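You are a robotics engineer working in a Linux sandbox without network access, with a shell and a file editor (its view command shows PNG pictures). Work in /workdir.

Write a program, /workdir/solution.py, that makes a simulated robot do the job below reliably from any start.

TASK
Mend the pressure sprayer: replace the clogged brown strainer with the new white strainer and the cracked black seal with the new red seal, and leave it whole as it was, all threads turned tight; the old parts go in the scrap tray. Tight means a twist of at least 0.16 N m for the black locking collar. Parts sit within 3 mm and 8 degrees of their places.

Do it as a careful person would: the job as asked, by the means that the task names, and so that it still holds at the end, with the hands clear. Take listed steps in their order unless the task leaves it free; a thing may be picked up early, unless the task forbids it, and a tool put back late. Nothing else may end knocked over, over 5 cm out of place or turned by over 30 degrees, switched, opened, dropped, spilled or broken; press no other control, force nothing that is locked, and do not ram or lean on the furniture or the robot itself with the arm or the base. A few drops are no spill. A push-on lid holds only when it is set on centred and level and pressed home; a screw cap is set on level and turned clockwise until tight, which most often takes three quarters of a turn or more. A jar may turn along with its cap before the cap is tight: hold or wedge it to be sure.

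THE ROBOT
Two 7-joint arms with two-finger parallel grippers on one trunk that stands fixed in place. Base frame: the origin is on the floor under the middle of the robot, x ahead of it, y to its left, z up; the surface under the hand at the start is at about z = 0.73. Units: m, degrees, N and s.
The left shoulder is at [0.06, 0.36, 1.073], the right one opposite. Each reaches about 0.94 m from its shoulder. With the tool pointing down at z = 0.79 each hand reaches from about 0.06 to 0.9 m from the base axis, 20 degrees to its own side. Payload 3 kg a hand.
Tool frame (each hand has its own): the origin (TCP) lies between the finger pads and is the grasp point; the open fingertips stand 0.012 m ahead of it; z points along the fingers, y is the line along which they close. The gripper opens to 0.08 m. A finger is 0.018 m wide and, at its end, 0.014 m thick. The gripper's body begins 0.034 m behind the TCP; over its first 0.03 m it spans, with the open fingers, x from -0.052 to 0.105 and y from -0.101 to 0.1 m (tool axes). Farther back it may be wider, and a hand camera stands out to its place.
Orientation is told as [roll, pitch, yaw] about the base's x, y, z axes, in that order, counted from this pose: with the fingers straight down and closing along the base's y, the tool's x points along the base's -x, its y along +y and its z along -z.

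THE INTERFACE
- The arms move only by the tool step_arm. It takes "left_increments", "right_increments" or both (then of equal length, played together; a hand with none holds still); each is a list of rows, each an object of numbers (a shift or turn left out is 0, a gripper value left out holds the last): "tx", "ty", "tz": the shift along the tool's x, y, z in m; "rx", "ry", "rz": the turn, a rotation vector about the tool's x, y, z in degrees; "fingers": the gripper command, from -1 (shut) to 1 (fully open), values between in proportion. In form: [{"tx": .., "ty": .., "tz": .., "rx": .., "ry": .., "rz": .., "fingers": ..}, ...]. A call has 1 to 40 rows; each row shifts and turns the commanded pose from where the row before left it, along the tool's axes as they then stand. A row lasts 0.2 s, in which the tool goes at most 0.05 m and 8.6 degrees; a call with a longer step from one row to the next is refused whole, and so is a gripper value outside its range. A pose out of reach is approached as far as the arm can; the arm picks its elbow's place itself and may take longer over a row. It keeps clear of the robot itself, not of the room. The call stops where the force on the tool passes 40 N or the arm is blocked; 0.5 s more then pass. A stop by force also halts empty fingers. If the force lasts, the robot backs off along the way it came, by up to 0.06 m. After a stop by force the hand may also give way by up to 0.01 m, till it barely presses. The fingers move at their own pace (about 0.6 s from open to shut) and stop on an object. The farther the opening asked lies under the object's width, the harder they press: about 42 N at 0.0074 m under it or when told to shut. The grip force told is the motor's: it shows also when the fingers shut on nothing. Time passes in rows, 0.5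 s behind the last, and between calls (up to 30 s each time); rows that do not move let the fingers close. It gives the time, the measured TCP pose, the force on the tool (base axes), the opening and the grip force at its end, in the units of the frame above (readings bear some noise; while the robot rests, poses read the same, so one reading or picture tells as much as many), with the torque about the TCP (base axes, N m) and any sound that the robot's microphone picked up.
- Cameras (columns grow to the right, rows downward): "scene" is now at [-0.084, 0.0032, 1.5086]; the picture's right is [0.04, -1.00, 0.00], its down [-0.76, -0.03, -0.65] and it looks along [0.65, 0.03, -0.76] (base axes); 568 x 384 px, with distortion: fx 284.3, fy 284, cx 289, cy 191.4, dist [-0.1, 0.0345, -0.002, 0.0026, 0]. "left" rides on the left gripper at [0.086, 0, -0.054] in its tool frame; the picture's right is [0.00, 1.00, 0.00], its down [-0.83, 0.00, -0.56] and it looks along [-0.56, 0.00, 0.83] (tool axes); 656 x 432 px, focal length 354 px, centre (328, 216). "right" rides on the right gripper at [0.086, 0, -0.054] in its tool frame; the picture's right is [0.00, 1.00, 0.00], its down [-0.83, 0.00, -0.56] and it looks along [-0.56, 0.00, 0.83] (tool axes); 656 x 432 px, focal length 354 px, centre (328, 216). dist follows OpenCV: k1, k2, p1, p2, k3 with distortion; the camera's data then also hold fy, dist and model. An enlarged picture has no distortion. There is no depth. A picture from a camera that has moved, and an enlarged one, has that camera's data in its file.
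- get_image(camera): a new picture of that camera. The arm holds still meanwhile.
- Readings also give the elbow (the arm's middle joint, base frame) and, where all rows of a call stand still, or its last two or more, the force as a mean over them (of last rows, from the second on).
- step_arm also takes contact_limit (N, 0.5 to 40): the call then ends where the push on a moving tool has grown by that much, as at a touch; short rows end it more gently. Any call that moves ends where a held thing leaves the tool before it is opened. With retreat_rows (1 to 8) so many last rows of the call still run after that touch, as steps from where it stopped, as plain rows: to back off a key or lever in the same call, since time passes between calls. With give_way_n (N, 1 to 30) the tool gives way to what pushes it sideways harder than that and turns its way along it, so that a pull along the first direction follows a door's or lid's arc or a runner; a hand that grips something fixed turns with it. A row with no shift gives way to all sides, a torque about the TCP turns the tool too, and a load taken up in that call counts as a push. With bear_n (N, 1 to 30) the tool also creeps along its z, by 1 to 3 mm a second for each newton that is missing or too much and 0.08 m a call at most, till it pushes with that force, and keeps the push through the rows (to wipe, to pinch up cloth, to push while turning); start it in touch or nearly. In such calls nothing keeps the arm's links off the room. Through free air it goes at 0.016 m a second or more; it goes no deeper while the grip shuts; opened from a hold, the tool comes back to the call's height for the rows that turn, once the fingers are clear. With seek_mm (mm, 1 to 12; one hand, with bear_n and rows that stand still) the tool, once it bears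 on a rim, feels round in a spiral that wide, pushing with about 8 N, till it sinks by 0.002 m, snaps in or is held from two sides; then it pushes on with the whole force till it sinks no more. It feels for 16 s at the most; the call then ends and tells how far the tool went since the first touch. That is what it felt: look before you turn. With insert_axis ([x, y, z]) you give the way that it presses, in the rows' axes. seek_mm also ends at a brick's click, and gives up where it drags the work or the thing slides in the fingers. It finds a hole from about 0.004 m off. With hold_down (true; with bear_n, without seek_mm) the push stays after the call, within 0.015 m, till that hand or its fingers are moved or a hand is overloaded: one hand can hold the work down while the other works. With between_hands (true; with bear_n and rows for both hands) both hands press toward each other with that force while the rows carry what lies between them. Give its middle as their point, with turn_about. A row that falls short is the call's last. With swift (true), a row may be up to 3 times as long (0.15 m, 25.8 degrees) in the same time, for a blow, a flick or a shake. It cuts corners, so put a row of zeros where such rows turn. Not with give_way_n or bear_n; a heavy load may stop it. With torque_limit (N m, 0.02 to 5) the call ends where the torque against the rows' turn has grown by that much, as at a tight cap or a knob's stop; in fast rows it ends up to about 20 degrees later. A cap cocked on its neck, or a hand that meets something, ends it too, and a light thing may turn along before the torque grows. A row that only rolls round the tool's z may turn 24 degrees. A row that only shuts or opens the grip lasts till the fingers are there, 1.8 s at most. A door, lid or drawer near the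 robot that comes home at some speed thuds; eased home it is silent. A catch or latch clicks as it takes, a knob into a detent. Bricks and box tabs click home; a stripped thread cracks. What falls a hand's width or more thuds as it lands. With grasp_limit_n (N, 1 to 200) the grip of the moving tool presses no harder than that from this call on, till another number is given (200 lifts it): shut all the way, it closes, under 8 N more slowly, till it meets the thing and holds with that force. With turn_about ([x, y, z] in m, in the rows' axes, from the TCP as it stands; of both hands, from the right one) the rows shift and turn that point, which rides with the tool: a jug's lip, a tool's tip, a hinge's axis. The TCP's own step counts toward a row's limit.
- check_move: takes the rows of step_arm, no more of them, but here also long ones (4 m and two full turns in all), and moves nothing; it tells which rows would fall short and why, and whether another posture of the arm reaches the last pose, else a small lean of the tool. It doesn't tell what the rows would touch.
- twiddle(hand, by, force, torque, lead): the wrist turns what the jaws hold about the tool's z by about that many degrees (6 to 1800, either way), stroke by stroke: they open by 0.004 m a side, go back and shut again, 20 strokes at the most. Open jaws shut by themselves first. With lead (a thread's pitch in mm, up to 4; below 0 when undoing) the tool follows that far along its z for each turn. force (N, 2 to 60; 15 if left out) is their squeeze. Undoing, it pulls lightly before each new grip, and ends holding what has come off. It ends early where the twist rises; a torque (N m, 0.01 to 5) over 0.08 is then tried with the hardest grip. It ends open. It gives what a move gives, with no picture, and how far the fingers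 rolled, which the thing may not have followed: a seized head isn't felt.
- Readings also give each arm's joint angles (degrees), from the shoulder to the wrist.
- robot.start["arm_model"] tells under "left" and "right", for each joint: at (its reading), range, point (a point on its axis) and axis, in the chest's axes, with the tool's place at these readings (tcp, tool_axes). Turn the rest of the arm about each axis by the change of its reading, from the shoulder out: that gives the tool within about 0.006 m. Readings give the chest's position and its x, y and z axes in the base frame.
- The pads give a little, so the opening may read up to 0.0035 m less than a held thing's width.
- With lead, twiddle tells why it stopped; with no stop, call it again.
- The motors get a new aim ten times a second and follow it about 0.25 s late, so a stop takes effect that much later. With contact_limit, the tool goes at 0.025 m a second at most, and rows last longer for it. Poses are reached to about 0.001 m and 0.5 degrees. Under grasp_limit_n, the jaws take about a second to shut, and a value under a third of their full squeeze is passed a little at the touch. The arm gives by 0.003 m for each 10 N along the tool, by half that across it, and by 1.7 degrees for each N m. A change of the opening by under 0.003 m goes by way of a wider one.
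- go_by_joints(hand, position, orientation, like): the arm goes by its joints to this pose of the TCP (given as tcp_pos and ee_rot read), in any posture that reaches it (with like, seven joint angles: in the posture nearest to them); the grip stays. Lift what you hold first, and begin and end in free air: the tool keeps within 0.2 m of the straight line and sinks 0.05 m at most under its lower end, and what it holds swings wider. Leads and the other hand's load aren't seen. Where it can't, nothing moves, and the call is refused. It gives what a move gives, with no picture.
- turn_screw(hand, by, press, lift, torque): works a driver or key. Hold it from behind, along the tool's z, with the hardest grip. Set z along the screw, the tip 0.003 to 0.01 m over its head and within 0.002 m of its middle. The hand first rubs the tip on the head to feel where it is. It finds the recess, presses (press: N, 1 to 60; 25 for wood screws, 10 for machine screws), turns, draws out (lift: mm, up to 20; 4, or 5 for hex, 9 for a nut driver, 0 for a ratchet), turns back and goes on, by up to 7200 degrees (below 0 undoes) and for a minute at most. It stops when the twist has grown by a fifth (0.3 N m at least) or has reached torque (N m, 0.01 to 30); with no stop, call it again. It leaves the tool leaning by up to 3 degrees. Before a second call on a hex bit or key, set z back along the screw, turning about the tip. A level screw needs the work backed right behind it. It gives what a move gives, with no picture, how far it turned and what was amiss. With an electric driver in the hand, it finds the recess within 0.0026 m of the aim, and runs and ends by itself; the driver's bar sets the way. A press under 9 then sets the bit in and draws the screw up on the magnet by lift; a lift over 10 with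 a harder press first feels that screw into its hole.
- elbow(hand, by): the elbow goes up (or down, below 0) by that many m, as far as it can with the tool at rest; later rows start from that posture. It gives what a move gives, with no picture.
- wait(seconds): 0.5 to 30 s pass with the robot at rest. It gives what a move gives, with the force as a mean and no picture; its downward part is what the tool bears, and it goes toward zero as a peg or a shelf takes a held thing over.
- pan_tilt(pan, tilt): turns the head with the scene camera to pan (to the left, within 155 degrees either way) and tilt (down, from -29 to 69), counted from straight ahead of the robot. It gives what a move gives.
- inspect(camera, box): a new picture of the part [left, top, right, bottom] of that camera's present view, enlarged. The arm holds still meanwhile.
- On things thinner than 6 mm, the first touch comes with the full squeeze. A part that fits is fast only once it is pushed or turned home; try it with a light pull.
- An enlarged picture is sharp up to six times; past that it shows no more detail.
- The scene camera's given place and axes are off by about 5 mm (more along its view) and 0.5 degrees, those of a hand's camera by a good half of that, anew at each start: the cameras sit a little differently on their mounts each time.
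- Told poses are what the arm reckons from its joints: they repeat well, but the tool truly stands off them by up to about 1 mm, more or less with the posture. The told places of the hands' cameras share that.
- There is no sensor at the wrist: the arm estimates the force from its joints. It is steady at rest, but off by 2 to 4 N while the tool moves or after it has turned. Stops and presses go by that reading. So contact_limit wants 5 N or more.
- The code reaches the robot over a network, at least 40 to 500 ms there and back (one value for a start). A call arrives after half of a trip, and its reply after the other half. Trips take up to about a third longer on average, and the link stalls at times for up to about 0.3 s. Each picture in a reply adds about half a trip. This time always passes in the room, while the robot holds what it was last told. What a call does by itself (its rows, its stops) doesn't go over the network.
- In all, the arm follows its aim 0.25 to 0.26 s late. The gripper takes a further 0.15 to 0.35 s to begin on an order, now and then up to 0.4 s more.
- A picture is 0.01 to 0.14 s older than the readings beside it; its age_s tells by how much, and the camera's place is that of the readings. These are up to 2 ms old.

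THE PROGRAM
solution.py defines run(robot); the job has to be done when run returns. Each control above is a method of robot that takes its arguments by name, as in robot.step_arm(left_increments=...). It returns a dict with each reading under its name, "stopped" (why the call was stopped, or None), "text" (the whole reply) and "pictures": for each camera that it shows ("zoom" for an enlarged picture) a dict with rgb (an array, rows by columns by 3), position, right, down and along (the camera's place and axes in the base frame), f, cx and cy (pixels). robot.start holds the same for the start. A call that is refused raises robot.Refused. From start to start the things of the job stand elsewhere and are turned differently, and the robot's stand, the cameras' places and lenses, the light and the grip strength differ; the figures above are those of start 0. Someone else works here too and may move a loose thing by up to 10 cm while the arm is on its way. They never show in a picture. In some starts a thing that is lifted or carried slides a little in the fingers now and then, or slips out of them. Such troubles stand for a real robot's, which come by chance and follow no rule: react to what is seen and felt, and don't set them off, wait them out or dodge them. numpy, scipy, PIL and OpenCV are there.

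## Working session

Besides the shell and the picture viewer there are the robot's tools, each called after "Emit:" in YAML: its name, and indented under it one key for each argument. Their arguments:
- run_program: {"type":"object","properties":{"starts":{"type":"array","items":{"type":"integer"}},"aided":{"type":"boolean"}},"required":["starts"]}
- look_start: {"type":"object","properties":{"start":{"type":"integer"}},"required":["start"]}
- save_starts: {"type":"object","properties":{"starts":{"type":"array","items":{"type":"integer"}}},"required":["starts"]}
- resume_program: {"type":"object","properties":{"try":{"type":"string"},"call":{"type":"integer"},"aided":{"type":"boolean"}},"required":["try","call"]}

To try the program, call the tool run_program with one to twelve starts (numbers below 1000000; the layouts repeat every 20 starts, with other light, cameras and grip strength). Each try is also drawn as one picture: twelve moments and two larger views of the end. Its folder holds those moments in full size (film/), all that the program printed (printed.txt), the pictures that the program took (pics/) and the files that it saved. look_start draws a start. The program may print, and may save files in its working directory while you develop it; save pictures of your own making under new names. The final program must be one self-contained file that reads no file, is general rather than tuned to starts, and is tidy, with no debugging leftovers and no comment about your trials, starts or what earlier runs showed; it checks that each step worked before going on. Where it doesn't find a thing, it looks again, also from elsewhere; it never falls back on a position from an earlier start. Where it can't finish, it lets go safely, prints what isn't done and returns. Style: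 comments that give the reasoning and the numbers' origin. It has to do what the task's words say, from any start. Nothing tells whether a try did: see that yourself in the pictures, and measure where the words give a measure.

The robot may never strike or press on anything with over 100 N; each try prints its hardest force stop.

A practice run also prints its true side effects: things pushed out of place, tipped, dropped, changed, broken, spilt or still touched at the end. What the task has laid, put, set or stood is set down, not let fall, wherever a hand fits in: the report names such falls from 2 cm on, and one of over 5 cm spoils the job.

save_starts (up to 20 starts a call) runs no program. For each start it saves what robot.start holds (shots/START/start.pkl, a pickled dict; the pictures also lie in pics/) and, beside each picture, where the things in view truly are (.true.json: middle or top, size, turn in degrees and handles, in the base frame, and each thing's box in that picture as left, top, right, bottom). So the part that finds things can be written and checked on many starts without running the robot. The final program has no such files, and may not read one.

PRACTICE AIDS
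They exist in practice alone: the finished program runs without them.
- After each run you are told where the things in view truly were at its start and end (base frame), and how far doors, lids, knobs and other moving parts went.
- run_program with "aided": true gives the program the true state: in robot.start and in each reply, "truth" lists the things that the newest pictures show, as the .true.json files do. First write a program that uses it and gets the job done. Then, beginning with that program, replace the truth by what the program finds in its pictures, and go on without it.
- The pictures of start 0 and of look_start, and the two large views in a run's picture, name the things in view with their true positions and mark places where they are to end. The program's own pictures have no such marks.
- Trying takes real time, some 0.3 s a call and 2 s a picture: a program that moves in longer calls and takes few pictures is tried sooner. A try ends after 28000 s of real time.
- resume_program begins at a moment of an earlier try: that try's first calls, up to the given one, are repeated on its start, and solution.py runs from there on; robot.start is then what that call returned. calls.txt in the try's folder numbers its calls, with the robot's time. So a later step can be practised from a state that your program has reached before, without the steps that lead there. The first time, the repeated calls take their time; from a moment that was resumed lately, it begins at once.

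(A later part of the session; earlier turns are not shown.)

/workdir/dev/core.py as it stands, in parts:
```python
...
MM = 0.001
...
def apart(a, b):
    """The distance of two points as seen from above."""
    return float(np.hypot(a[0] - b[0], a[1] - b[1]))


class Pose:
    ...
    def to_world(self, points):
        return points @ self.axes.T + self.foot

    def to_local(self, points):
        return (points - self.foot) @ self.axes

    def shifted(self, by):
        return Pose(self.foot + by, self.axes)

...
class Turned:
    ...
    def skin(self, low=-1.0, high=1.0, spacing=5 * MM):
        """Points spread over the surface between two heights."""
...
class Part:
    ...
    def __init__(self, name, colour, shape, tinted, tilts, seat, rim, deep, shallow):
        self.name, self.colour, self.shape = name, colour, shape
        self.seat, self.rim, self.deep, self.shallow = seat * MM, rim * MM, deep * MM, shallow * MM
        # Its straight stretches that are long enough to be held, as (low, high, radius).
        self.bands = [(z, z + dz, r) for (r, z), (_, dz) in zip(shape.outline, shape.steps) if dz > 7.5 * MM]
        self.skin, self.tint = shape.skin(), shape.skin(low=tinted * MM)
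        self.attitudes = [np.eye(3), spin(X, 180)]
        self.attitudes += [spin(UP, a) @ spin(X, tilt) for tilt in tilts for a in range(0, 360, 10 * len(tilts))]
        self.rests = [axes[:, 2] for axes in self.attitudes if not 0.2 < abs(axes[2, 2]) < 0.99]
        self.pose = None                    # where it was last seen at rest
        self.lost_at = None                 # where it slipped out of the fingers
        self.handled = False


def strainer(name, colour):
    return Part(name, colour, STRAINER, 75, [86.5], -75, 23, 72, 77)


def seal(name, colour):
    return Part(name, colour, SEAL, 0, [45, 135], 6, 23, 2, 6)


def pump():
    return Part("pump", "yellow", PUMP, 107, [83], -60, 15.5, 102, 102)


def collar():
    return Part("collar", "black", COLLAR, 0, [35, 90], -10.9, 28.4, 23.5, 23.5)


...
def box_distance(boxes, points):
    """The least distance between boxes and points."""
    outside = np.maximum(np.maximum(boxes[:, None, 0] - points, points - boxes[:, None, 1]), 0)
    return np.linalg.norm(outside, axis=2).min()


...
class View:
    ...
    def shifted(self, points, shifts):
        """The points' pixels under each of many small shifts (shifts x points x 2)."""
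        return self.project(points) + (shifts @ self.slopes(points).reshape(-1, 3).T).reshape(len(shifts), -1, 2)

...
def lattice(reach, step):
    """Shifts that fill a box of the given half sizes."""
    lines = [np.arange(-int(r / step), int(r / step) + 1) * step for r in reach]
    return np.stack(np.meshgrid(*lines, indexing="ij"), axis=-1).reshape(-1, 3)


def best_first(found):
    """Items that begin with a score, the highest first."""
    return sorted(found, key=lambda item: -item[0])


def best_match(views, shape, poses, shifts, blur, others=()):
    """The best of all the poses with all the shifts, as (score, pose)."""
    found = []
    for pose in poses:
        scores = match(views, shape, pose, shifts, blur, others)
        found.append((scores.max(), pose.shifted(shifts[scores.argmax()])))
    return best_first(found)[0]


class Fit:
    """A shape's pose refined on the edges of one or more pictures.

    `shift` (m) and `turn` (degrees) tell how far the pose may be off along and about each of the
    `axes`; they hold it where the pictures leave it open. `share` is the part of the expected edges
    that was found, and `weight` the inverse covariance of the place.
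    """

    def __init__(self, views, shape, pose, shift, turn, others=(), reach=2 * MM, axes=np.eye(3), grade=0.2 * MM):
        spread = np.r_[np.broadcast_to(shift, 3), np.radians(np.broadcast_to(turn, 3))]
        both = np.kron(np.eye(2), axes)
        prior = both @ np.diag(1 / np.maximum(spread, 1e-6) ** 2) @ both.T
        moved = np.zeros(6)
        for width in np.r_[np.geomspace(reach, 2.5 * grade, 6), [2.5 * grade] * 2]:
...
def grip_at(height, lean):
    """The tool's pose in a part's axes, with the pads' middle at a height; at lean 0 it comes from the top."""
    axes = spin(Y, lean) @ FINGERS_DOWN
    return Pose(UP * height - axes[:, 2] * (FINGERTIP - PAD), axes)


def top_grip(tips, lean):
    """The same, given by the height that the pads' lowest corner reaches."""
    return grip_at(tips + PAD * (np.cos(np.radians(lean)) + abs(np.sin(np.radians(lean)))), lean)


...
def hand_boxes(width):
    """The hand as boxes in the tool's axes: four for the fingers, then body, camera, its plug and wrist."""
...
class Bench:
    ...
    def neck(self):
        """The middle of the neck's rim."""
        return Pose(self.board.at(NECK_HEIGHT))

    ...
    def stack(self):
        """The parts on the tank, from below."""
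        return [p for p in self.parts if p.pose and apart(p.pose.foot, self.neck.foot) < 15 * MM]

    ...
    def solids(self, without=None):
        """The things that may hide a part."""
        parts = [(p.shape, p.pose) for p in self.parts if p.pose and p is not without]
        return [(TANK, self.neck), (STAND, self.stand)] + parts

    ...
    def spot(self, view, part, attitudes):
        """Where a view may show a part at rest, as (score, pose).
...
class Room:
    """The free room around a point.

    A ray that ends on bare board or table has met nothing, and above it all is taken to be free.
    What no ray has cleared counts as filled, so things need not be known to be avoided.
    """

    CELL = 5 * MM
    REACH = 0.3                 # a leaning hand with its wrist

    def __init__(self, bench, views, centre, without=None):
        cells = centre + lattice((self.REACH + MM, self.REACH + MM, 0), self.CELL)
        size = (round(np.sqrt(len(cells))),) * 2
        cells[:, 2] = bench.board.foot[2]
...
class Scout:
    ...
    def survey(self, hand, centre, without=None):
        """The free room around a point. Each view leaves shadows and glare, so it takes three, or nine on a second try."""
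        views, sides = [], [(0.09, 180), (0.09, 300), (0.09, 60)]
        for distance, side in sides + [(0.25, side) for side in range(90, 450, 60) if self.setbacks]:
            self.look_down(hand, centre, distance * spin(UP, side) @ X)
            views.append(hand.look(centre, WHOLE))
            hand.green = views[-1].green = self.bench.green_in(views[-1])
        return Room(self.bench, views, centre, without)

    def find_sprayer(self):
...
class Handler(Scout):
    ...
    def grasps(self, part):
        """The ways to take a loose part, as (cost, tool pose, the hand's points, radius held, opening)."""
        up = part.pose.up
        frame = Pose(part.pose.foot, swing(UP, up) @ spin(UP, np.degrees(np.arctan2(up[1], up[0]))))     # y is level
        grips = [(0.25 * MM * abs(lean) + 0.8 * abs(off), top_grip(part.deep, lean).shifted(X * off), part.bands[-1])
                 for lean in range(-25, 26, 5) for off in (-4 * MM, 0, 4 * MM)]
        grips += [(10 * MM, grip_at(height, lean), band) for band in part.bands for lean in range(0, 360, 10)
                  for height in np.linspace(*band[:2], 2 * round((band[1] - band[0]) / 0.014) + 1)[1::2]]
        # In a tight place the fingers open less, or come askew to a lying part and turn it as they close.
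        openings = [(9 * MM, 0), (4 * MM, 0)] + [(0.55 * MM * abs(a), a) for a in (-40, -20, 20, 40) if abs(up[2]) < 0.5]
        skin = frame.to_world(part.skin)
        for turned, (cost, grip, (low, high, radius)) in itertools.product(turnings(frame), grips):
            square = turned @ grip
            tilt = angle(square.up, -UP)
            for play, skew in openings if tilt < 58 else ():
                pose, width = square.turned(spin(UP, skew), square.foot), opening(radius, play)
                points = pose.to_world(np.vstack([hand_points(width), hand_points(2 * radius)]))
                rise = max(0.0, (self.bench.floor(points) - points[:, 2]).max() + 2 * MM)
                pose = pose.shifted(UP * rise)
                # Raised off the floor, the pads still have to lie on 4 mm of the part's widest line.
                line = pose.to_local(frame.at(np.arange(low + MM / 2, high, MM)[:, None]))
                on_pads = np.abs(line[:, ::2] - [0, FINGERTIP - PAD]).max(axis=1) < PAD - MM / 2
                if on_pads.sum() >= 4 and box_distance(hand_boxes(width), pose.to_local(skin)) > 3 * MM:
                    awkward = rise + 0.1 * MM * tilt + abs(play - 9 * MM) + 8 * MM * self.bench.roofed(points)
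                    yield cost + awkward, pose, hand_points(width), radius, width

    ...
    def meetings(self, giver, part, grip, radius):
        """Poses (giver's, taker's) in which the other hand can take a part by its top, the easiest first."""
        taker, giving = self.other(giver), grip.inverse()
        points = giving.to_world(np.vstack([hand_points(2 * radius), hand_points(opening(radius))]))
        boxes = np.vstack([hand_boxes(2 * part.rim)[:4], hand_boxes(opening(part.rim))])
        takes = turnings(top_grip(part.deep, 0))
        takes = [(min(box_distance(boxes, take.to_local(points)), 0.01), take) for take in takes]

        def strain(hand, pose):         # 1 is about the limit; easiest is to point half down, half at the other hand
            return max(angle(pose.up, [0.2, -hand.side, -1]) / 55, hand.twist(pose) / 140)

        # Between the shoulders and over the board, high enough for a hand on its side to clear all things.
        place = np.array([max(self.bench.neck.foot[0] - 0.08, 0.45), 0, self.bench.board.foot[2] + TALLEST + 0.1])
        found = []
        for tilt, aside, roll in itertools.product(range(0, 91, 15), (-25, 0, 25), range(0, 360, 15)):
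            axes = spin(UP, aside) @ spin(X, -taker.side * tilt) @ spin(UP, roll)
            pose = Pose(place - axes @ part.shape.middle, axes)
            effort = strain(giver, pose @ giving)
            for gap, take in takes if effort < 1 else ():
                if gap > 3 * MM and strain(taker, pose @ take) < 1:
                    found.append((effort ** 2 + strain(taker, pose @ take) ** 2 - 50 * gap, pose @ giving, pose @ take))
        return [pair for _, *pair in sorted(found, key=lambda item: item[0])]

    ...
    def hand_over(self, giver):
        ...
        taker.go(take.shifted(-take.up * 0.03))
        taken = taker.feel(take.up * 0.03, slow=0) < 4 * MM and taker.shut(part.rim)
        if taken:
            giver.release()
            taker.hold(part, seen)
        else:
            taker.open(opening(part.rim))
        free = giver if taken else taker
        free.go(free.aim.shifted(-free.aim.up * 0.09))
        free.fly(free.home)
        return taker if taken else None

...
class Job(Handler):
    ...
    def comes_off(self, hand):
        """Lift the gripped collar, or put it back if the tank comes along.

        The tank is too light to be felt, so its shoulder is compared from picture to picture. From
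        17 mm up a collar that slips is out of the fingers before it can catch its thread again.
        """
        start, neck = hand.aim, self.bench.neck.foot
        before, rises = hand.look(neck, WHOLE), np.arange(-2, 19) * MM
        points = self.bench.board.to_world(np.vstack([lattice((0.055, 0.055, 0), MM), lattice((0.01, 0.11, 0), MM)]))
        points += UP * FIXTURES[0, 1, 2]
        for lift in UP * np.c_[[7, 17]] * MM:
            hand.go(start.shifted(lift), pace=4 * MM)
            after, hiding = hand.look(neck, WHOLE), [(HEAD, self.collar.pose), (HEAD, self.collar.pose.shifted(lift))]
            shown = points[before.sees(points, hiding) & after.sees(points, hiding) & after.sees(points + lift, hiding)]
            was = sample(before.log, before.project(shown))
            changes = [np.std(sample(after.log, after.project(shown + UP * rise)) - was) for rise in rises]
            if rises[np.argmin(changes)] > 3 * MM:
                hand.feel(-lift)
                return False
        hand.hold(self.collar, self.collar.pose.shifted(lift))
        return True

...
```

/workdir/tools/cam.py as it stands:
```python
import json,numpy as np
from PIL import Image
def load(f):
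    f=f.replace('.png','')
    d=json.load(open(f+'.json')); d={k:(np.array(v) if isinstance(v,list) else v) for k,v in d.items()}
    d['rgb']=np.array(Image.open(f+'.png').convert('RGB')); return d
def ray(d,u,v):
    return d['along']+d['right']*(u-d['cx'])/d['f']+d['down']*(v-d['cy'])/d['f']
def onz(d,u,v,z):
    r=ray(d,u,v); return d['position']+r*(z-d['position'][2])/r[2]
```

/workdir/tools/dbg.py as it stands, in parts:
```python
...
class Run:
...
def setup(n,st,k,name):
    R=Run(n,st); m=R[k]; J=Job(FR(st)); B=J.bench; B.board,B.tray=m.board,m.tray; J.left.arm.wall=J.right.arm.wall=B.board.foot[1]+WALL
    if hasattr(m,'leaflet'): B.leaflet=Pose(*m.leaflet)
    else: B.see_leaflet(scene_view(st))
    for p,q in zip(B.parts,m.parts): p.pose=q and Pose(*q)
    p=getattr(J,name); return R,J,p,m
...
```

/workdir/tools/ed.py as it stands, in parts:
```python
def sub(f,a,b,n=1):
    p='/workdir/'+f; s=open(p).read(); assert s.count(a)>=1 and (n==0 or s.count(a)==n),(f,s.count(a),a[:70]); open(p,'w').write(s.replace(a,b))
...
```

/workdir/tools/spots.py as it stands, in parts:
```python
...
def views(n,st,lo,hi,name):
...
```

View /tmp/a.png

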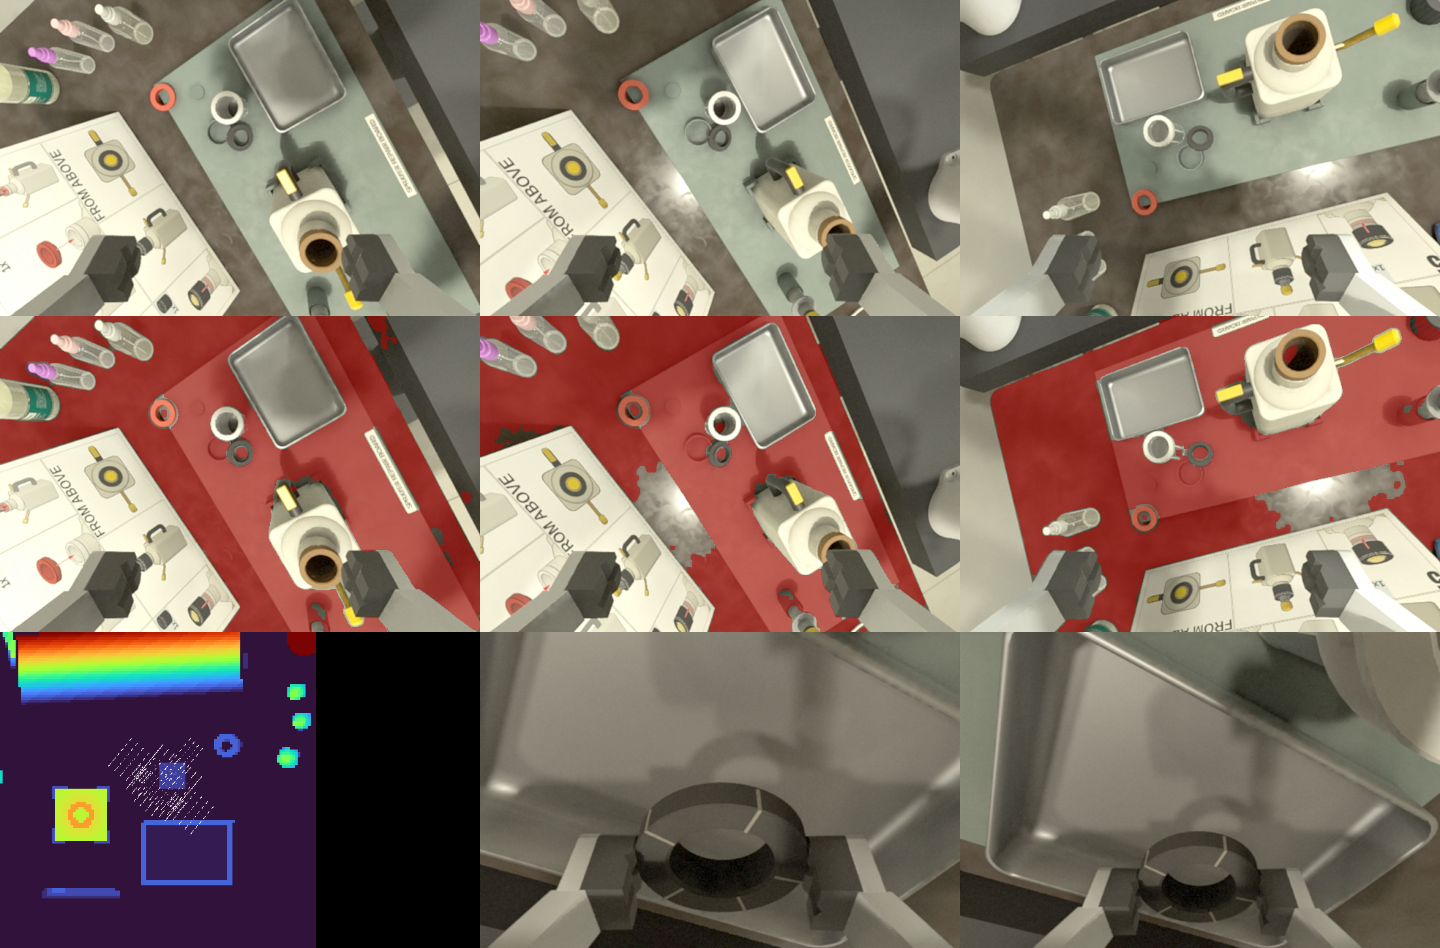

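```bash
cd /workdir && cat > tools/mesh.py <<'EOF'
import sys; sys.path.insert(0,'tools')
from dbg import *
import re
for d in sorted(glob.glob('runs/022_*')+glob.glob('runs/020_start35')+glob.glob('runs/020_start47')):
    n,st=map(int,re.findall(r'\d+',d)); R=Run(n,st); T=None
    for k,r in enumerate(R.R):
        for name,t in r.get('truth',{}).items():
            if 'white strainer' in name: T=np.array(t['centre'])
        if r['who']!='room' or T is None or T[2]>0.85 or len(r['views'])>3: continue
        _,J,p,m=setup(n,st,k,'new_strainer'); B=J.bench; c=m.corner+[.3,.3,0]; p.pose=None
        t0=time.process_time(); out=[]
        for v in m.views[:3]:
          for s,g in B.spot(v,p,p.attitudes)[:2]:
            _,g=best_match(m.views,p.shape,[g],lattice([6*MM]*3,2*MM),1.5*MM,B.solids())
            f=Fit(m.views,p.shape,g,3*MM,5,B.solids(),reach=3*MM,grade=0.5*MM)
            out.append('%.2f/%.2f/%.2f/e%.0f'%(s,f.share,f.score,np.linalg.norm(f.pose.to_world(p.shape.middle)-T)/MM))
        print(st,k,'d%.0f'%(apart(c,T)/MM),'%.1fs'%(time.process_time()-t0),*out,flush=True)
EOF
./py tools/mesh.py
```

```text
< truncated: earlier output is in /tmp/bash_jobs.1000/b56c44f59f53/stdout >
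 0.45/0.44/0.55/e5 0.64/0.70/0.75/e2 0.50/0.70/0.74/e2 0.65/0.70/0.73/e2 0.46/0.36/0.32/e103
35 60 d2 32.0s 0.63/0.60/0.65/e3 0.45/0.63/0.66/e3 0.52/0.62/0.66/e3 0.45/0.53/0.58/e4 0.56/0.62/0.65/e3 0.43/0.36/0.42/e7
47 17 d626 32.4s 0.36/0.49/0.40/e805 0.32/0.36/0.23/e422 0.35/0.27/0.35/e775 0.33/0.37/0.26/e409 0.36/0.19/0.12/e772 0.33/0.24/0.38/e780
47 37 d271 35.6s 0.39/0.39/0.31/e58 0.33/0.15/0.03/e610 0.57/0.76/0.68/e2 0.42/0.76/0.69/e1 0.47/0.76/0.69/e1 0.41/0.57/0.54/e1
47 49 d271 36.2s 0.48/0.76/0.70/e3 0.45/0.75/0.70/e3 0.56/0.75/0.70/e3 0.55/0.76/0.70/e3 0.50/0.76/0.70/e3 0.46/0.76/0.70/e3
30 43 d191 36.4s 0.65/0.83/0.79/e1 0.65/0.83/0.78/e1 0.74/0.83/0.78/e1 0.73/0.78/0.77/e1 0.32/0.18/0.26/e200 0.30/0.29/0.37/e219
30 68 d191 40.1s 0.74/0.80/0.76/e1 0.74/0.80/0.76/e1 0.39/0.41/0.44/e296 0.39/0.39/0.38/e247 0.61/0.81/0.76/e1 0.61/0.81/0.76/e1
30 92 d3 39.0s 0.74/0.84/0.83/e1 0.74/0.84/0.83/e1 0.69/0.84/0.84/e1 0.68/0.84/0.84/e1 0.76/0.81/0.83/e0 0.74/0.84/0.83/e1
37 17 d434 29.3s 0.32/0.37/0.31/e271 0.31/0.51/0.37/e832 0.47/0.40/0.33/e681 0.38/0.46/0.36/e681 0.36/0.20/0.11/e579 0.33/0.22/0.35/e585
37 40 d101 33.9s 0.64/0.70/0.81/e2 0.64/0.70/0.81/e2 0.68/0.69/0.81/e2 0.64/0.65/0.81/e2 0.65/0.67/0.78/e2 0.64/0.67/0.78/e2
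38 17 d395 29.1s 0.33/0.15/0.11/e603 0.32/0.12/0.09/e535 0.46/0.42/0.33/e578 0.37/0.37/0.36/e605 0.36/0.16/0.13/e545 0.31/0.26/0.33/e206
38 37 d182 37.4s 0.56/0.68/0.72/e1 0.36/0.25/0.21/e213 0.68/0.68/0.72/e2 0.37/0.68/0.73/e2 0.32/0.26/0.34/e206 0.31/0.15/0.31/e153
38 49 d181 35.6s 0.68/0.70/0.76/e1 0.42/0.69/0.76/e1 0.67/0.69/0.76/e1 0.40/0.69/0.76/e2 0.36/0.44/0.34/e176 0.34/0.26/0.23/e197
42 17 d469 25.8s 0.37/0.47/0.41/e670 0.34/0.56/0.38/e822 0.42/0.45/0.30/e676 0.34/0.38/0.27/e277 0.39/0.45/0.46/e149 0.36/0.41/0.45/e149
42 37 d176 32.1s 0.64/0.83/0.78/e2 0.62/0.82/0.77/e2 0.66/0.83/0.78/e2 0.33/0.40/0.46/e192 0.74/0.82/0.77/e2 0.70/0.84/0.78/e1
42 49 d175 32.1s 0.65/0.83/0.78/e1 0.64/0.82/0.77/e1 0.71/0.83/0.78/e1 0.71/0.83/0.78/e1 0.74/0.82/0.78/e1 0.72/0.83/0.77/e1
42 73 d1 32.8s 0.69/0.83/0.85/e1 0.69/0.83/0.85/e1 0.39/0.30/0.28/e203 0.39/0.30/0.28/e203 0.40/0.40/0.63/e3 0.40/0.82/0.84/e1
48 17 d298 27.5s 0.46/0.82/0.72/e2 0.37/0.29/0.34/e117 0.66/0.80/0.73/e3 0.44/0.82/0.73/e2 0.34/0.20/0.13/e447 0.32/0.24/0.34/e452
48 32 d250 33.6s 0.63/0.82/0.79/e2 0.43/0.83/0.79/e2 0.32/0.35/0.31/e285 0.31/0.38/0.36/e231 0.67/0.82/0.79/e2 0.35/0.82/0.78/e2
48 46 d249 33.2s 0.63/0.85/0.81/e2 0.37/0.40/0.23/e293 0.61/0.85/0.81/e2 0.39/0.85/0.81/e2 0.64/0.85/0.81/e2 0.38/0.38/0.28/e398
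49 17 d359 29.8s 0.34/0.30/0.24/e252 0.33/0.32/0.23/e254 0.45/0.45/0.32/e542 0.34/0.46/0.35/e512 0.30/0.24/0.33/e277 0.28/0.36/0.31/e174
49 37 d244 32.1s 0.38/0.43/0.32/e341 0.31/0.35/0.25/e340 0.64/0.81/0.79/e3 0.42/0.25/0.29/e99 0.59/0.81/0.79/e3 0.34/0.38/0.38/e259
49 50 d245 32.4s 0.65/0.84/0.79/e3 0.37/0.41/0.32/e341 0.64/0.84/0.80/e3 0.46/0.21/0.15/e98 0.53/0.84/0.81/e3 0.36/0.31/0.22/e205
49 61 d2 35.5s 0.62/0.81/0.83/e2 0.37/0.21/0.15/e226 0.65/0.82/0.83/e2 0.46/0.33/0.58/e1 0.76/0.82/0.82/e2 0.60/0.39/0.59/e3
51 17 d399 28.2s 0.36/0.15/0.11/e602 0.35/0.35/0.33/e577 0.44/0.38/0.32/e561 0.40/0.32/0.45/e563 0.33/0.16/0.11/e549 0.33/0.31/0.33/e182
51 37 d219 32.6s 0.46/0.76/0.75/e2 0.37/0.25/0.46/e276 0.64/0.75/0.76/e2 0.36/0.26/0.33/e28 0.30/0.23/0.34/e241 0.29/0.00/0.00/e212
51 49 d219 34.3s 0.66/0.76/0.75/e1 0.36/0.33/0.30/e292 0.62/0.76/0.75/e1 0.42/0.34/0.34/e222 0.37/0.74/0.74/e3 0.34/0.36/0.37/e213
51 60 d1 37.9s 0.68/0.71/0.84/e2 0.38/0.28/0.59/e3 0.64/0.71/0.85/e2 0.40/0.30/0.52/e6 0.80/0.72/0.83/e3 0.63/0.32/0.61/e1
53 17 d409 30.8s 0.30/0.42/0.35/e236 0.30/0.34/0.25/e265 0.42/0.39/0.30/e566 0.40/0.44/0.40/e571 0.29/0.39/0.31/e221 0.28/0.42/0.28/e220
53 37 d219 35.8s 0.60/0.84/0.70/e3 0.40/0.05/0.10/e391 0.49/0.85/0.70/e4 0.37/0.31/0.21/e313 0.35/0.41/0.40/e268 0.32/0.32/0.35/e244
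53 49 d219 34.5s 0.63/0.84/0.74/e4 0.36/0.42/0.50/e94 0.51/0.83/0.74/e4 0.36/0.11/0.02/e401 0.36/0.35/0.41/e265 0.33/0.40/0.42/e220
Still running in the background as job /tmp/bash_jobs.1000/b56c44f59f53 (pid 7212).
```

```bash
cd /workdir && kill -- -$(cat /tmp/bash_jobs.1000/b56c44f59f53/pid) 2>/dev/null; sed -n '/DROP old strainer/,$p' runs/022_start38/log.txt | grep -v 'see_tray\|leaflet_face\|find_tray' | cut -c1-170 | head -52
```

```text
#200 285s DROP old strainer [-20.3 -61.0 199.9]
#201 286s      > step_arm heard: thud
#202 288s !!! Mishap the old strainer slipped out of the fingers
#202 288s scrap old strainer
#237 337s    rec r52 see_on_tank old strainer NO 0.34 sc 0.36 tint 0.01 [1.5 -1.6 -83.5] tilt 3.40 err [79.6 75.0 113.3] ttilt 87
#237 337s pick_up old strainer
#237 337s find old strainer
#241 342s    rec r54 shown old strainer NO 0.27 sc 0.24 0.30 tint 0.11 [-20.5 -87.1 -96.1] tilt 166.03 err [59.5 -2.0 17.1] ttilt 87
#241 342s    rec r55 shown old strainer OK 0.73 sc 0.63 0.37 tint 0.78 [-38.9 -80.4 -156.7] tilt 87.92 err [-0.9 0.8 -0.7] ttilt 87
#244 347s    rec r57 shown old strainer OK 0.93 sc 0.73 0.50 tint 0.93 [-38.8 -79.9 -156.4] tilt 87.22 err [-0.9 1.3 0.1] ttilt 87
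#244 347s    fit r59 look_for STRAINER 0.89 [-38.8 -80.1 -156.6] tilt 87.26
#271 383s    choose r61 left NONE
#271 383s    choose r62 right cost 11.66 clear 3.10 [-15.7 -5.2 -6.9] [-105.9 -69.2 25.5] [18.5 55.0]
#276 401s take right old strainer
#278 402s    rec r63 take old strainer OK 0.89 sc 0.65 0.33 tint 0.91 [-38.7 -80.1 -156.8] tilt 87.10 err [-0.8 1.1 -0.2] ttilt 87
#280 406s    feel 40.00 left -0.50 off [0.4 0.0 -0.5] F [0.0 -1.3 0.7]
#281 408s    shut right False 44.90
#282 409s !!! Mishap the fingers did not close on the old strainer
#283 410s scrap old strainer
#315 456s pick_up old strainer
#315 456s find old strainer
#318 461s    rec r67 shown old strainer OK 0.65 sc 0.60 0.45 tint 0.75 [-38.8 -83.7 -155.2] tilt 85.63 err [-0.7 -5.3 2.5] ttilt 87
#321 466s    rec r69 shown old strainer OK 0.93 sc 0.70 0.47 tint 0.93 [-38.6 -78.2 -157.4] tilt 87.27 err [-0.6 0.4 -0.9] ttilt 87
#321 466s    fit r71 look_for STRAINER 0.88 [-37.9 -79.1 -159.3] tilt 87.35
#348 503s    choose r73 left NONE
#348 503s    choose r74 right cost 14.36 clear 3.30 [-15.8 -5.1 -7.5] [-104.9 -67.5 25.4] [18.5 55.0]
#353 521s take right old strainer
#355 522s    rec r75 take old strainer OK 0.91 sc 0.65 0.38 tint 0.93 [-38.4 -77.4 -156.7] tilt 87.04 err [-0.4 1.0 -0.1] ttilt 87
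#357 526s    feel 40.00 left -0.36 off [0.1 0.2 -0.4] F [-0.2 0.1 -0.2]
#358 528s    shut right False 44.90
#359 529s !!! Mishap the fingers did not close on the old strainer
#360 530s scrap old strainer
#397 582s    rec r80 is_scrapped old strainer OK 0.84 sc 0.69 tint 0.83 [-38.1 -82.6 -155.9] tilt 86.45 err [-0.2 -0.7 1.2] ttilt 87
#397 582s pick_up old strainer
#397 582s find old strainer
#400 586s    rec r81 shown old strainer OK 0.85 sc 0.65 0.36 tint 0.82 [-37.6 -81.6 -156.1] tilt 87.77 err [0.3 0.1 -0.1] ttilt 87
#403 592s    rec r83 shown old strainer OK 0.91 sc 0.71 0.53 tint 0.93 [-38.3 -80.7 -156.3] tilt 87.31 err [-0.4 1.1 0.1] ttilt 87
#403 592s    fit r85 look_for STRAINER 0.94 [-37.6 -81.6 -158.0] tilt 87.58
#430 627s    choose r87 left cost 13.35 clear 2.87 [-15.7 -5.6 -6.2] [-104.9 -71.5 25.4] [18.5 55.0]
#433 642s take left old strainer
#435 643s    rec r88 take old strainer OK 0.83 sc 0.62 0.34 tint 0.91 [-39.1 -81.7 -156.6] tilt 86.97 err [-1.2 0.2 0.1] ttilt 87
#437 647s    feel 40.00 left 0.05 off [0.5 -0.4 0.1] F [0.7 1.0 1.5]
#438 649s    shut left False 44.90
#439 650s !!! Mishap the fingers did not close on the old strainer
#440 651s scrap old strainer
#476 702s    rec r93 is_scrapped old strainer OK 0.51 sc 0.45 tint 0.76 [-40.0 -87.1 -156.5] tilt 84.40 err [-0.1 4.2 2.1] ttilt 87
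#476 702s pick_up old strainer
#476 702s find old strainer
#479 705s    rec r94 shown old strainer OK 0.58 sc 0.65 0.48 tint 0.86 [-39.9 -93.2 -162.7] tilt 87.22 err [-0.1 -1.0 -6.2] ttilt 87
#482 711s    rec r96 shown old strainer OK 0.95 sc 0.71 0.50 tint 0.93 [-40.5 -90.9 -156.3] tilt 87.26 err [-0.7 0.7 0.2] ttilt 87
#482 711s    fit r98 look_for STRAINER 0.86 [-39.2 -91.9 -158.7] tilt 87.79
#509 746s    choose r100 left NONE
```

```bash
cd /workdir && cat tools/wall.py; grep -E '^#3[789][0-9] ' runs/022_start42/log.txt | cut -c1-150 | tail -14; python3 - <<'EOF'
import numpy as np
np.set_printoptions(precision=3,suppress=True,linewidth=170)
T=np.load('/workdir/runs/022_start42/track.npy')
for r in T:
    if 384<=r[0]<=400: print(int(r[0]),r[15:18],r[18:21],r[21:28].round(0))
EOF
```

```text
from dbg import *
import re
for d in sorted(sum((glob.glob('/workdir/runs/%s_*'%a) for a in sys.argv[1:]),[])):
    st=int(d.split('start')[1]); T=np.load(d+'/track.npy'); J=Job(FR(st)); A=J.right.arm; wall=truth(st)['black locking collar']['centre'][1]+WALL
    kinds={int(l.split()[0]):l.split()[3] for l in open(d+'/calls.txt') if l[0].isdigit()}
    g=lambda q:A.links(q)[3].to_world(A.points[3])[1]-wall
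    fl=[(min(g(q) for q in np.linspace(a[21:],b[21:],9)),int(b[0])) for a,b in zip(T,T[1:]) if np.abs(a[21:]-b[21:]).max()>1 and kinds.get(int(b[0]))=='go_by_joints']
    k=T[:,19].argmin()
    if min(fl)[0]<.16: print(d[-11:],'wall %.2f'%wall,'ends %.3f #%d'%(T[k,19]-wall,T[k,0]),'paths %.3f #%d'%min(fl),'q3 %.0f'%T[:,23].min())
#372 521s    fit r84 leaflet_face LEAFLET 0.79 [206.6 -105.1 -183.3] tilt 0.00
#372 521s    choose r85 right cost 10.07 clear 11.54 [0.3 0.7 155.6] [95.8 -267.5 20.8] [18.5 55.0]
#375 533s take right new strainer
#377 534s    rec r86 take new strainer OK 0.84 sc 0.69 0.36 tint 0.90 [86.5 -265.3 -160.2] tilt 90.42 err [-0.6 -0.9 -2.6] ttilt 91
#379 538s    feel 40.00 left 0.06 off [0.6 0.1 0.1] F [-0.5 1.1 1.3]
#380 540s    shut right True 36.70
#380 540s    take way [0.0 0.0 1.0]
#381 541s hand_over right
#389 554s    rec r88 hand_over new strainer OK 0.84 sc 0.62 tint 0.81 [-19.4 -166.4 156.5] tilt 45.53 err [0.5 0.0 0.2] ttilt 46
#391 556s    feel 30.00 left 0.28 off [0.6 0.4 -0.2] F [1.0 0.2 0.2]
#392 558s    shut left True 45.20
#396 566s lower_into left
384 [ 0.437 -0.021  1.078] [ 0.044 -0.367  1.399] [ 41. -18.   3. 147. -97.  29. -97.]
385 [ 0.437 -0.022  1.077] [ 0.044 -0.367  1.399] [ 41. -18.   3. 147. -97.  29. -97.]
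386 [ 0.437 -0.021  1.077] [ 0.044 -0.367  1.399] [ 41. -18.   3. 147. -97.  29. -97.]
387 [ 0.437 -0.022  1.078] [ 0.044 -0.367  1.399] [ 41. -18.   3. 147. -97.  29. -97.]
389 [ 0.437 -0.022  1.078] [ 0.044 -0.367  1.399] [ 41. -18.   3. 147. -97.  29. -97.]
390 [ 0.437 -0.021  1.078] [ 0.044 -0.367  1.399] [ 41. -18.   3. 147. -97.  29. -97.]
391 [ 0.437 -0.021  1.078] [ 0.044 -0.367  1.399] [ 41. -18.   3. 147. -97.  29. -97.]
392 [ 0.437 -0.021  1.077] [ 0.044 -0.367  1.399] [ 41. -18.   3. 147. -97.  29. -97.]
393 [ 0.437 -0.021  1.078] [ 0.044 -0.367  1.399] [ 41. -18.   3. 147. -97.  29. -97.]
394 [ 0.361 -0.035  1.123] [-0.02  -0.438  1.38 ] [  48.  -34.    5.  157.  -79.   34. -111.]
395 [ 0.542 -0.094  1.164] [ 0.121 -0.325  1.392] [ 21.  -2.   8. 107.   1.  75. -45.]
396 [ 0.33  -0.37   1.164] [-0.148 -0.352  1.325] [ -2. -54.   0. 150.   0.  85. -62.]
397 [ 0.33  -0.369  1.164] [-0.148 -0.352  1.325] [ -2. -54.   0. 150.   0.  85. -62.]
398 [ 0.33  -0.369  1.164] [-0.148 -0.352  1.325] [ -2. -54.   0. 150.   0.  85. -62.]
399 [ 0.33  -0.369  1.164] [-0.148 -0.352  1.325] [ -2. -54.   0. 150.   0.  85. -62.]
```

```bash
cd /workdir && cat tools/ed.py && cd tools && python3 - <<'EOF'
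from ed import *
sub(E,'''        return best_first(found)


class Room:''','''        return best_first(found)

    def see_loose(self, views, part):
        """Note where several views agree that a loose part is; other things match them by up to 0.5."""
        others = self.solids(part)
        guesses = (pose for attitudes in (part.attitudes[:2], part.attitudes[2:]) for view in views[:3]
                   for _, pose in self.spot(view, part, attitudes)[:2])
        for guess in itertools.chain([part.pose] if part.pose else [], guesses):
            _, guess = best_match(views, part.shape, [guess], lattice([6 * MM] * 3, 2 * MM), 1.5 * MM, others)
            fit = Fit(views, part.shape, guess, 3 * MM, 5, others, reach=3 * MM, grade=0.5 * MM)
            if min(fit.score, fit.share) > 0.55:
                part.pose = fit.pose
                return


class Room:''')
sub(E,'''    What no ray has cleared counts as filled, so things need not be known to be avoided.
''','''    What no ray has cleared counts as filled, so solid things need not be known to be avoided.
''')
sub(F,'''        return Room(self.bench, views, centre, without)
''','''        for part in self.bench.parts:
            if part.see_through and part not in self.bench.stack() + [without, self.left.part, self.right.part]:
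                self.bench.see_loose(views, part)
        return Room(self.bench, views, centre, without)
''')
sub(B,'''        self.pose = None                    # where it was last seen at rest
''','''        self.see_through = colour == "white"        # the floor shows through the clean strainer's mesh
        self.pose = None                    # where it was last seen at rest
''')
sub(F,'''            if rises[np.argmin(changes)] > 3 * MM:''','''            if rises[np.argmin(changes)] > lift[2] / 2:''')
sub(F,'''        # In a tight place the fingers open less''','''        fine = part.shape.skin(spacing=2 * MM)          # no flange may come under the pads
        grips = [g for g in grips if box_distance(hand_boxes(2 * g[2][2] + 4 * MM), g[1].to_local(fine)) > 1.5 * MM]
        # In a tight place the fingers open less''')
sub(F,'''max(self.bench.neck.foot[0] - 0.08, 0.45), 0,''','''max(self.bench.neck.foot[0] - 0.08, 0.5), 0.02,''')
sub(F,'''free.aim.up * 0.09''','''free.aim.up * 0.08''')
EOF
cd ..; cat tools/nominal.py; ./py - <<'EOF'
import sys; sys.path.insert(0,'tools')
from dbg import *
for p in (strainer('a','white'),seal('b','red'),pump(),collar()):
    grips = [(0, top_grip(p.deep, lean).shifted(X * off), p.bands[-1]) for lean in range(-25, 26, 5) for off in (-4 * MM, 0, 4 * MM)]
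    fine=p.shape.skin(spacing=2*MM); ok=lambda g:box_distance(hand_boxes(2 * g[2][2] + 4 * MM), g[1].to_local(fine)) > 1.5 * MM
    print(p.name,sum(map(ok,grips)),len(grips))
    for band in p.bands:
        print('  ',np.array(band)/MM,[(round(h/MM),sum(ok((0,grip_at(h,l),band)) for l in range(0,360,10))) for h in np.linspace(*band[:2], 2 * round((band[1] - band[0]) / 0.014) + 1)[1::2]])
EOF
```

```text
def sub(f,a,b,n=1):
    p='/workdir/'+f; s=open(p).read(); assert s.count(a)>=1 and (n==0 or s.count(a)==n),(f,s.count(a),a[:70]); open(p,'w').write(s.replace(a,b))
def cut(f,a,b,new):
    p='/workdir/'+f; s=open(p).read(); i=s.index(a); j=s.index(b,i+1) if b else len(s); open(p,'w').write(s[:i]+new+s[j:])
A,B,C,D,E,F=['src/%s.py'%n for n in 'a_head b_shapes c_vision d_hands e_bench f_job'.split()]
from cover import *
def w(s):
    T=truth(s); J=Job(FR(s)); B=J.bench; N=np.array(T['black locking collar']['centre']); B.board=Pose([*N[:2],.738]); B.tray=Pose(B.board.foot+[-.072,-.205,0],spin(UP,90)); J.left.arm.wall=J.right.arm.wall=N[1]+WALL
    B.see_leaflet(scene_view(s)); B.leaflet_face=lambda v:(B.board@B.leaflet).to_world(LEAFLET_FACE)
    J.collar.pose=Pose(J.side_of_board(J.main)); J.pump.pose=B.stand; out='%2d '%s
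    for p,k in ((J.new_strainer,'new white strainer'),(J.new_seal,'new red seal')):
        if k in T:
            c=np.array(T[k]['centre']); 
            if p is J.new_seal or c[2]>.765: p.pose=Pose(c-p.shape.middle)
    for p in J.order:
        if p.pose:
            room=Room(B,[AllBare()],p.pose.foot,p); t0=time.time()
            try:
                h,g,r,wd=J.plan_grasp(p,room,True); way=J.way_out(room,p,g,wd)
                out+='| %s%3.0f %s p%.0f c%2.0f %s %.0fs '%(h.name[0],angle(g.up,-UP),'T' if from_top(g.inverse()@p.pose) else 'S',(wd/2-r)/MM,room.clearance(g.to_world(hand_points(wd)))/MM,'up' if apart(way,0*X)<1e-6 else 'sl',time.time()-t0)
            except Mishap: out+='| NONE '
        else: out+='| -- '
        p.pose=B.seat(p)
    return out
with Pool(2) as pool: print('\n'.join(pool.map(w,range(20))))
a 33 33
   [ 1.6 75.  18.5] [(9, np.int64(22)), (24, np.int64(23)), (38, np.int64(12)), (53, np.int64(14)), (68, np.int64(0))]
   [75. 85. 23.] [(80, np.int64(23))]
b 33 33
   [ 4. 12. 23.] [(8, np.int64(36))]
pump 33 33
   [ 2.  78.  13.5] [(10, np.int64(22)), (25, np.int64(23)), (40, np.int64(13)), (55, np.int64(12)), (70, np.int64(0))]
   [81.  99.  13.6] [(90, np.int64(0))]
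   [107.4 123.   15.5] [(115, np.int64(22))]
collar 33 33
   [ 0.  37.2 28.4] [(6, np.int64(24)), (19, np.int64(36)), (31, np.int64(24))]
```

```bash
cd /workdir && ./py tools/nominal.py && ./mk
```

```text
 0 | r  0 T p9 c30 up 3s | r  0 T p9 c16 up 2s | l  0 T p9 c16 up 3s | l  0 T p9 c67 up 4s 
 1 | l 20 T p9 c17 up 3s | r  0 T p9 c16 up 2s | l  0 T p9 c16 up 3s | l  0 T p9 c67 up 4s 
 2 | r  0 T p9 c51 up 3s | r 10 T p9 c14 up 1s | l  0 T p9 c16 up 3s | l  0 T p9 c67 up 4s 
 3 | r  0 T p9 c40 up 3s | r  0 T p9 c18 up 2s | l  0 T p9 c16 up 3s | l  0 T p9 c67 up 4s 
 4 | l  0 T p9 c21 up 3s | r  0 T p9 c13 up 2s | l  0 T p9 c16 up 3s | l  0 T p9 c67 up 4s 
 5 | r  0 T p9 c45 up 3s | r 10 T p9 c20 up 2s | l  0 T p9 c16 up 3s | l  0 T p9 c74 up 4s 
 6 | r  0 T p9 c53 up 3s | r  0 T p9 c18 up 2s | l  0 T p9 c16 up 3s | l  0 T p9 c67 up 4s 
 7 | -- | r  0 T p9 c16 up 2s | l  0 T p9 c16 up 3s | l  0 T p9 c67 up 4s 
 8 | l 15 T p9 c14 up 3s | r  0 T p9 c15 up 2s | l  0 T p9 c16 up 3s | l  0 T p9 c67 up 4s 
 9 | l  0 T p9 c16 up 3s | r  0 T p9 c16 up 2s | l  0 T p9 c16 up 3s | l  0 T p9 c67 up 4s 
10 | r  0 T p9 c20 up 3s | r  0 T p9 c16 up 2s | l  0 T p9 c16 up 3s | l  0 T p9 c67 up 4s 
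11 | l  0 T p9 c26 up 4s | l 20 T p9 c17 up 2s | l  0 T p9 c16 up 3s | l  0 T p9 c67 up 4s 
12 | r  0 T p9 c34 up 3s | l 10 T p9 c21 up 2s | l  0 T p9 c16 up 3s | l  0 T p9 c67 up 4s 
13 | l  0 T p9 c37 up 4s | l 10 T p9 c15 up 2s | l  0 T p9 c16 up 3s | l  0 T p9 c67 up 4s 
14 | r  0 T p9 c16 up 3s | r  0 T p9 c10 up 2s | l  0 T p9 c16 up 3s | l  0 T p9 c67 up 4s 
15 | -- | l 10 T p9 c20 up 2s | l  0 T p9 c16 up 3s | l  0 T p9 c67 up 4s 
16 | r  0 T p9 c24 up 4s | r  0 T p9 c23 up 2s | l  0 T p9 c16 up 3s | l  0 T p9 c67 up 4s 
17 | r  0 T p9 c39 up 3s | r  0 T p9 c30 up 2s | l  0 T p9 c16 up 3s | l  0 T p9 c67 up 4s 
18 | l  0 T p9 c16 up 3s | r  0 T p9 c16 up 2s | l  0 T p9 c16 up 3s | l  0 T p9 c67 up 4s 
19 | l  5 T p9 c14 up 3s | r  0 T p9 c25 up 2s | l  0 T p9 c16 up 3s | l  0 T p9 c67 up 4s 
2005 /workdir/solution.py
```

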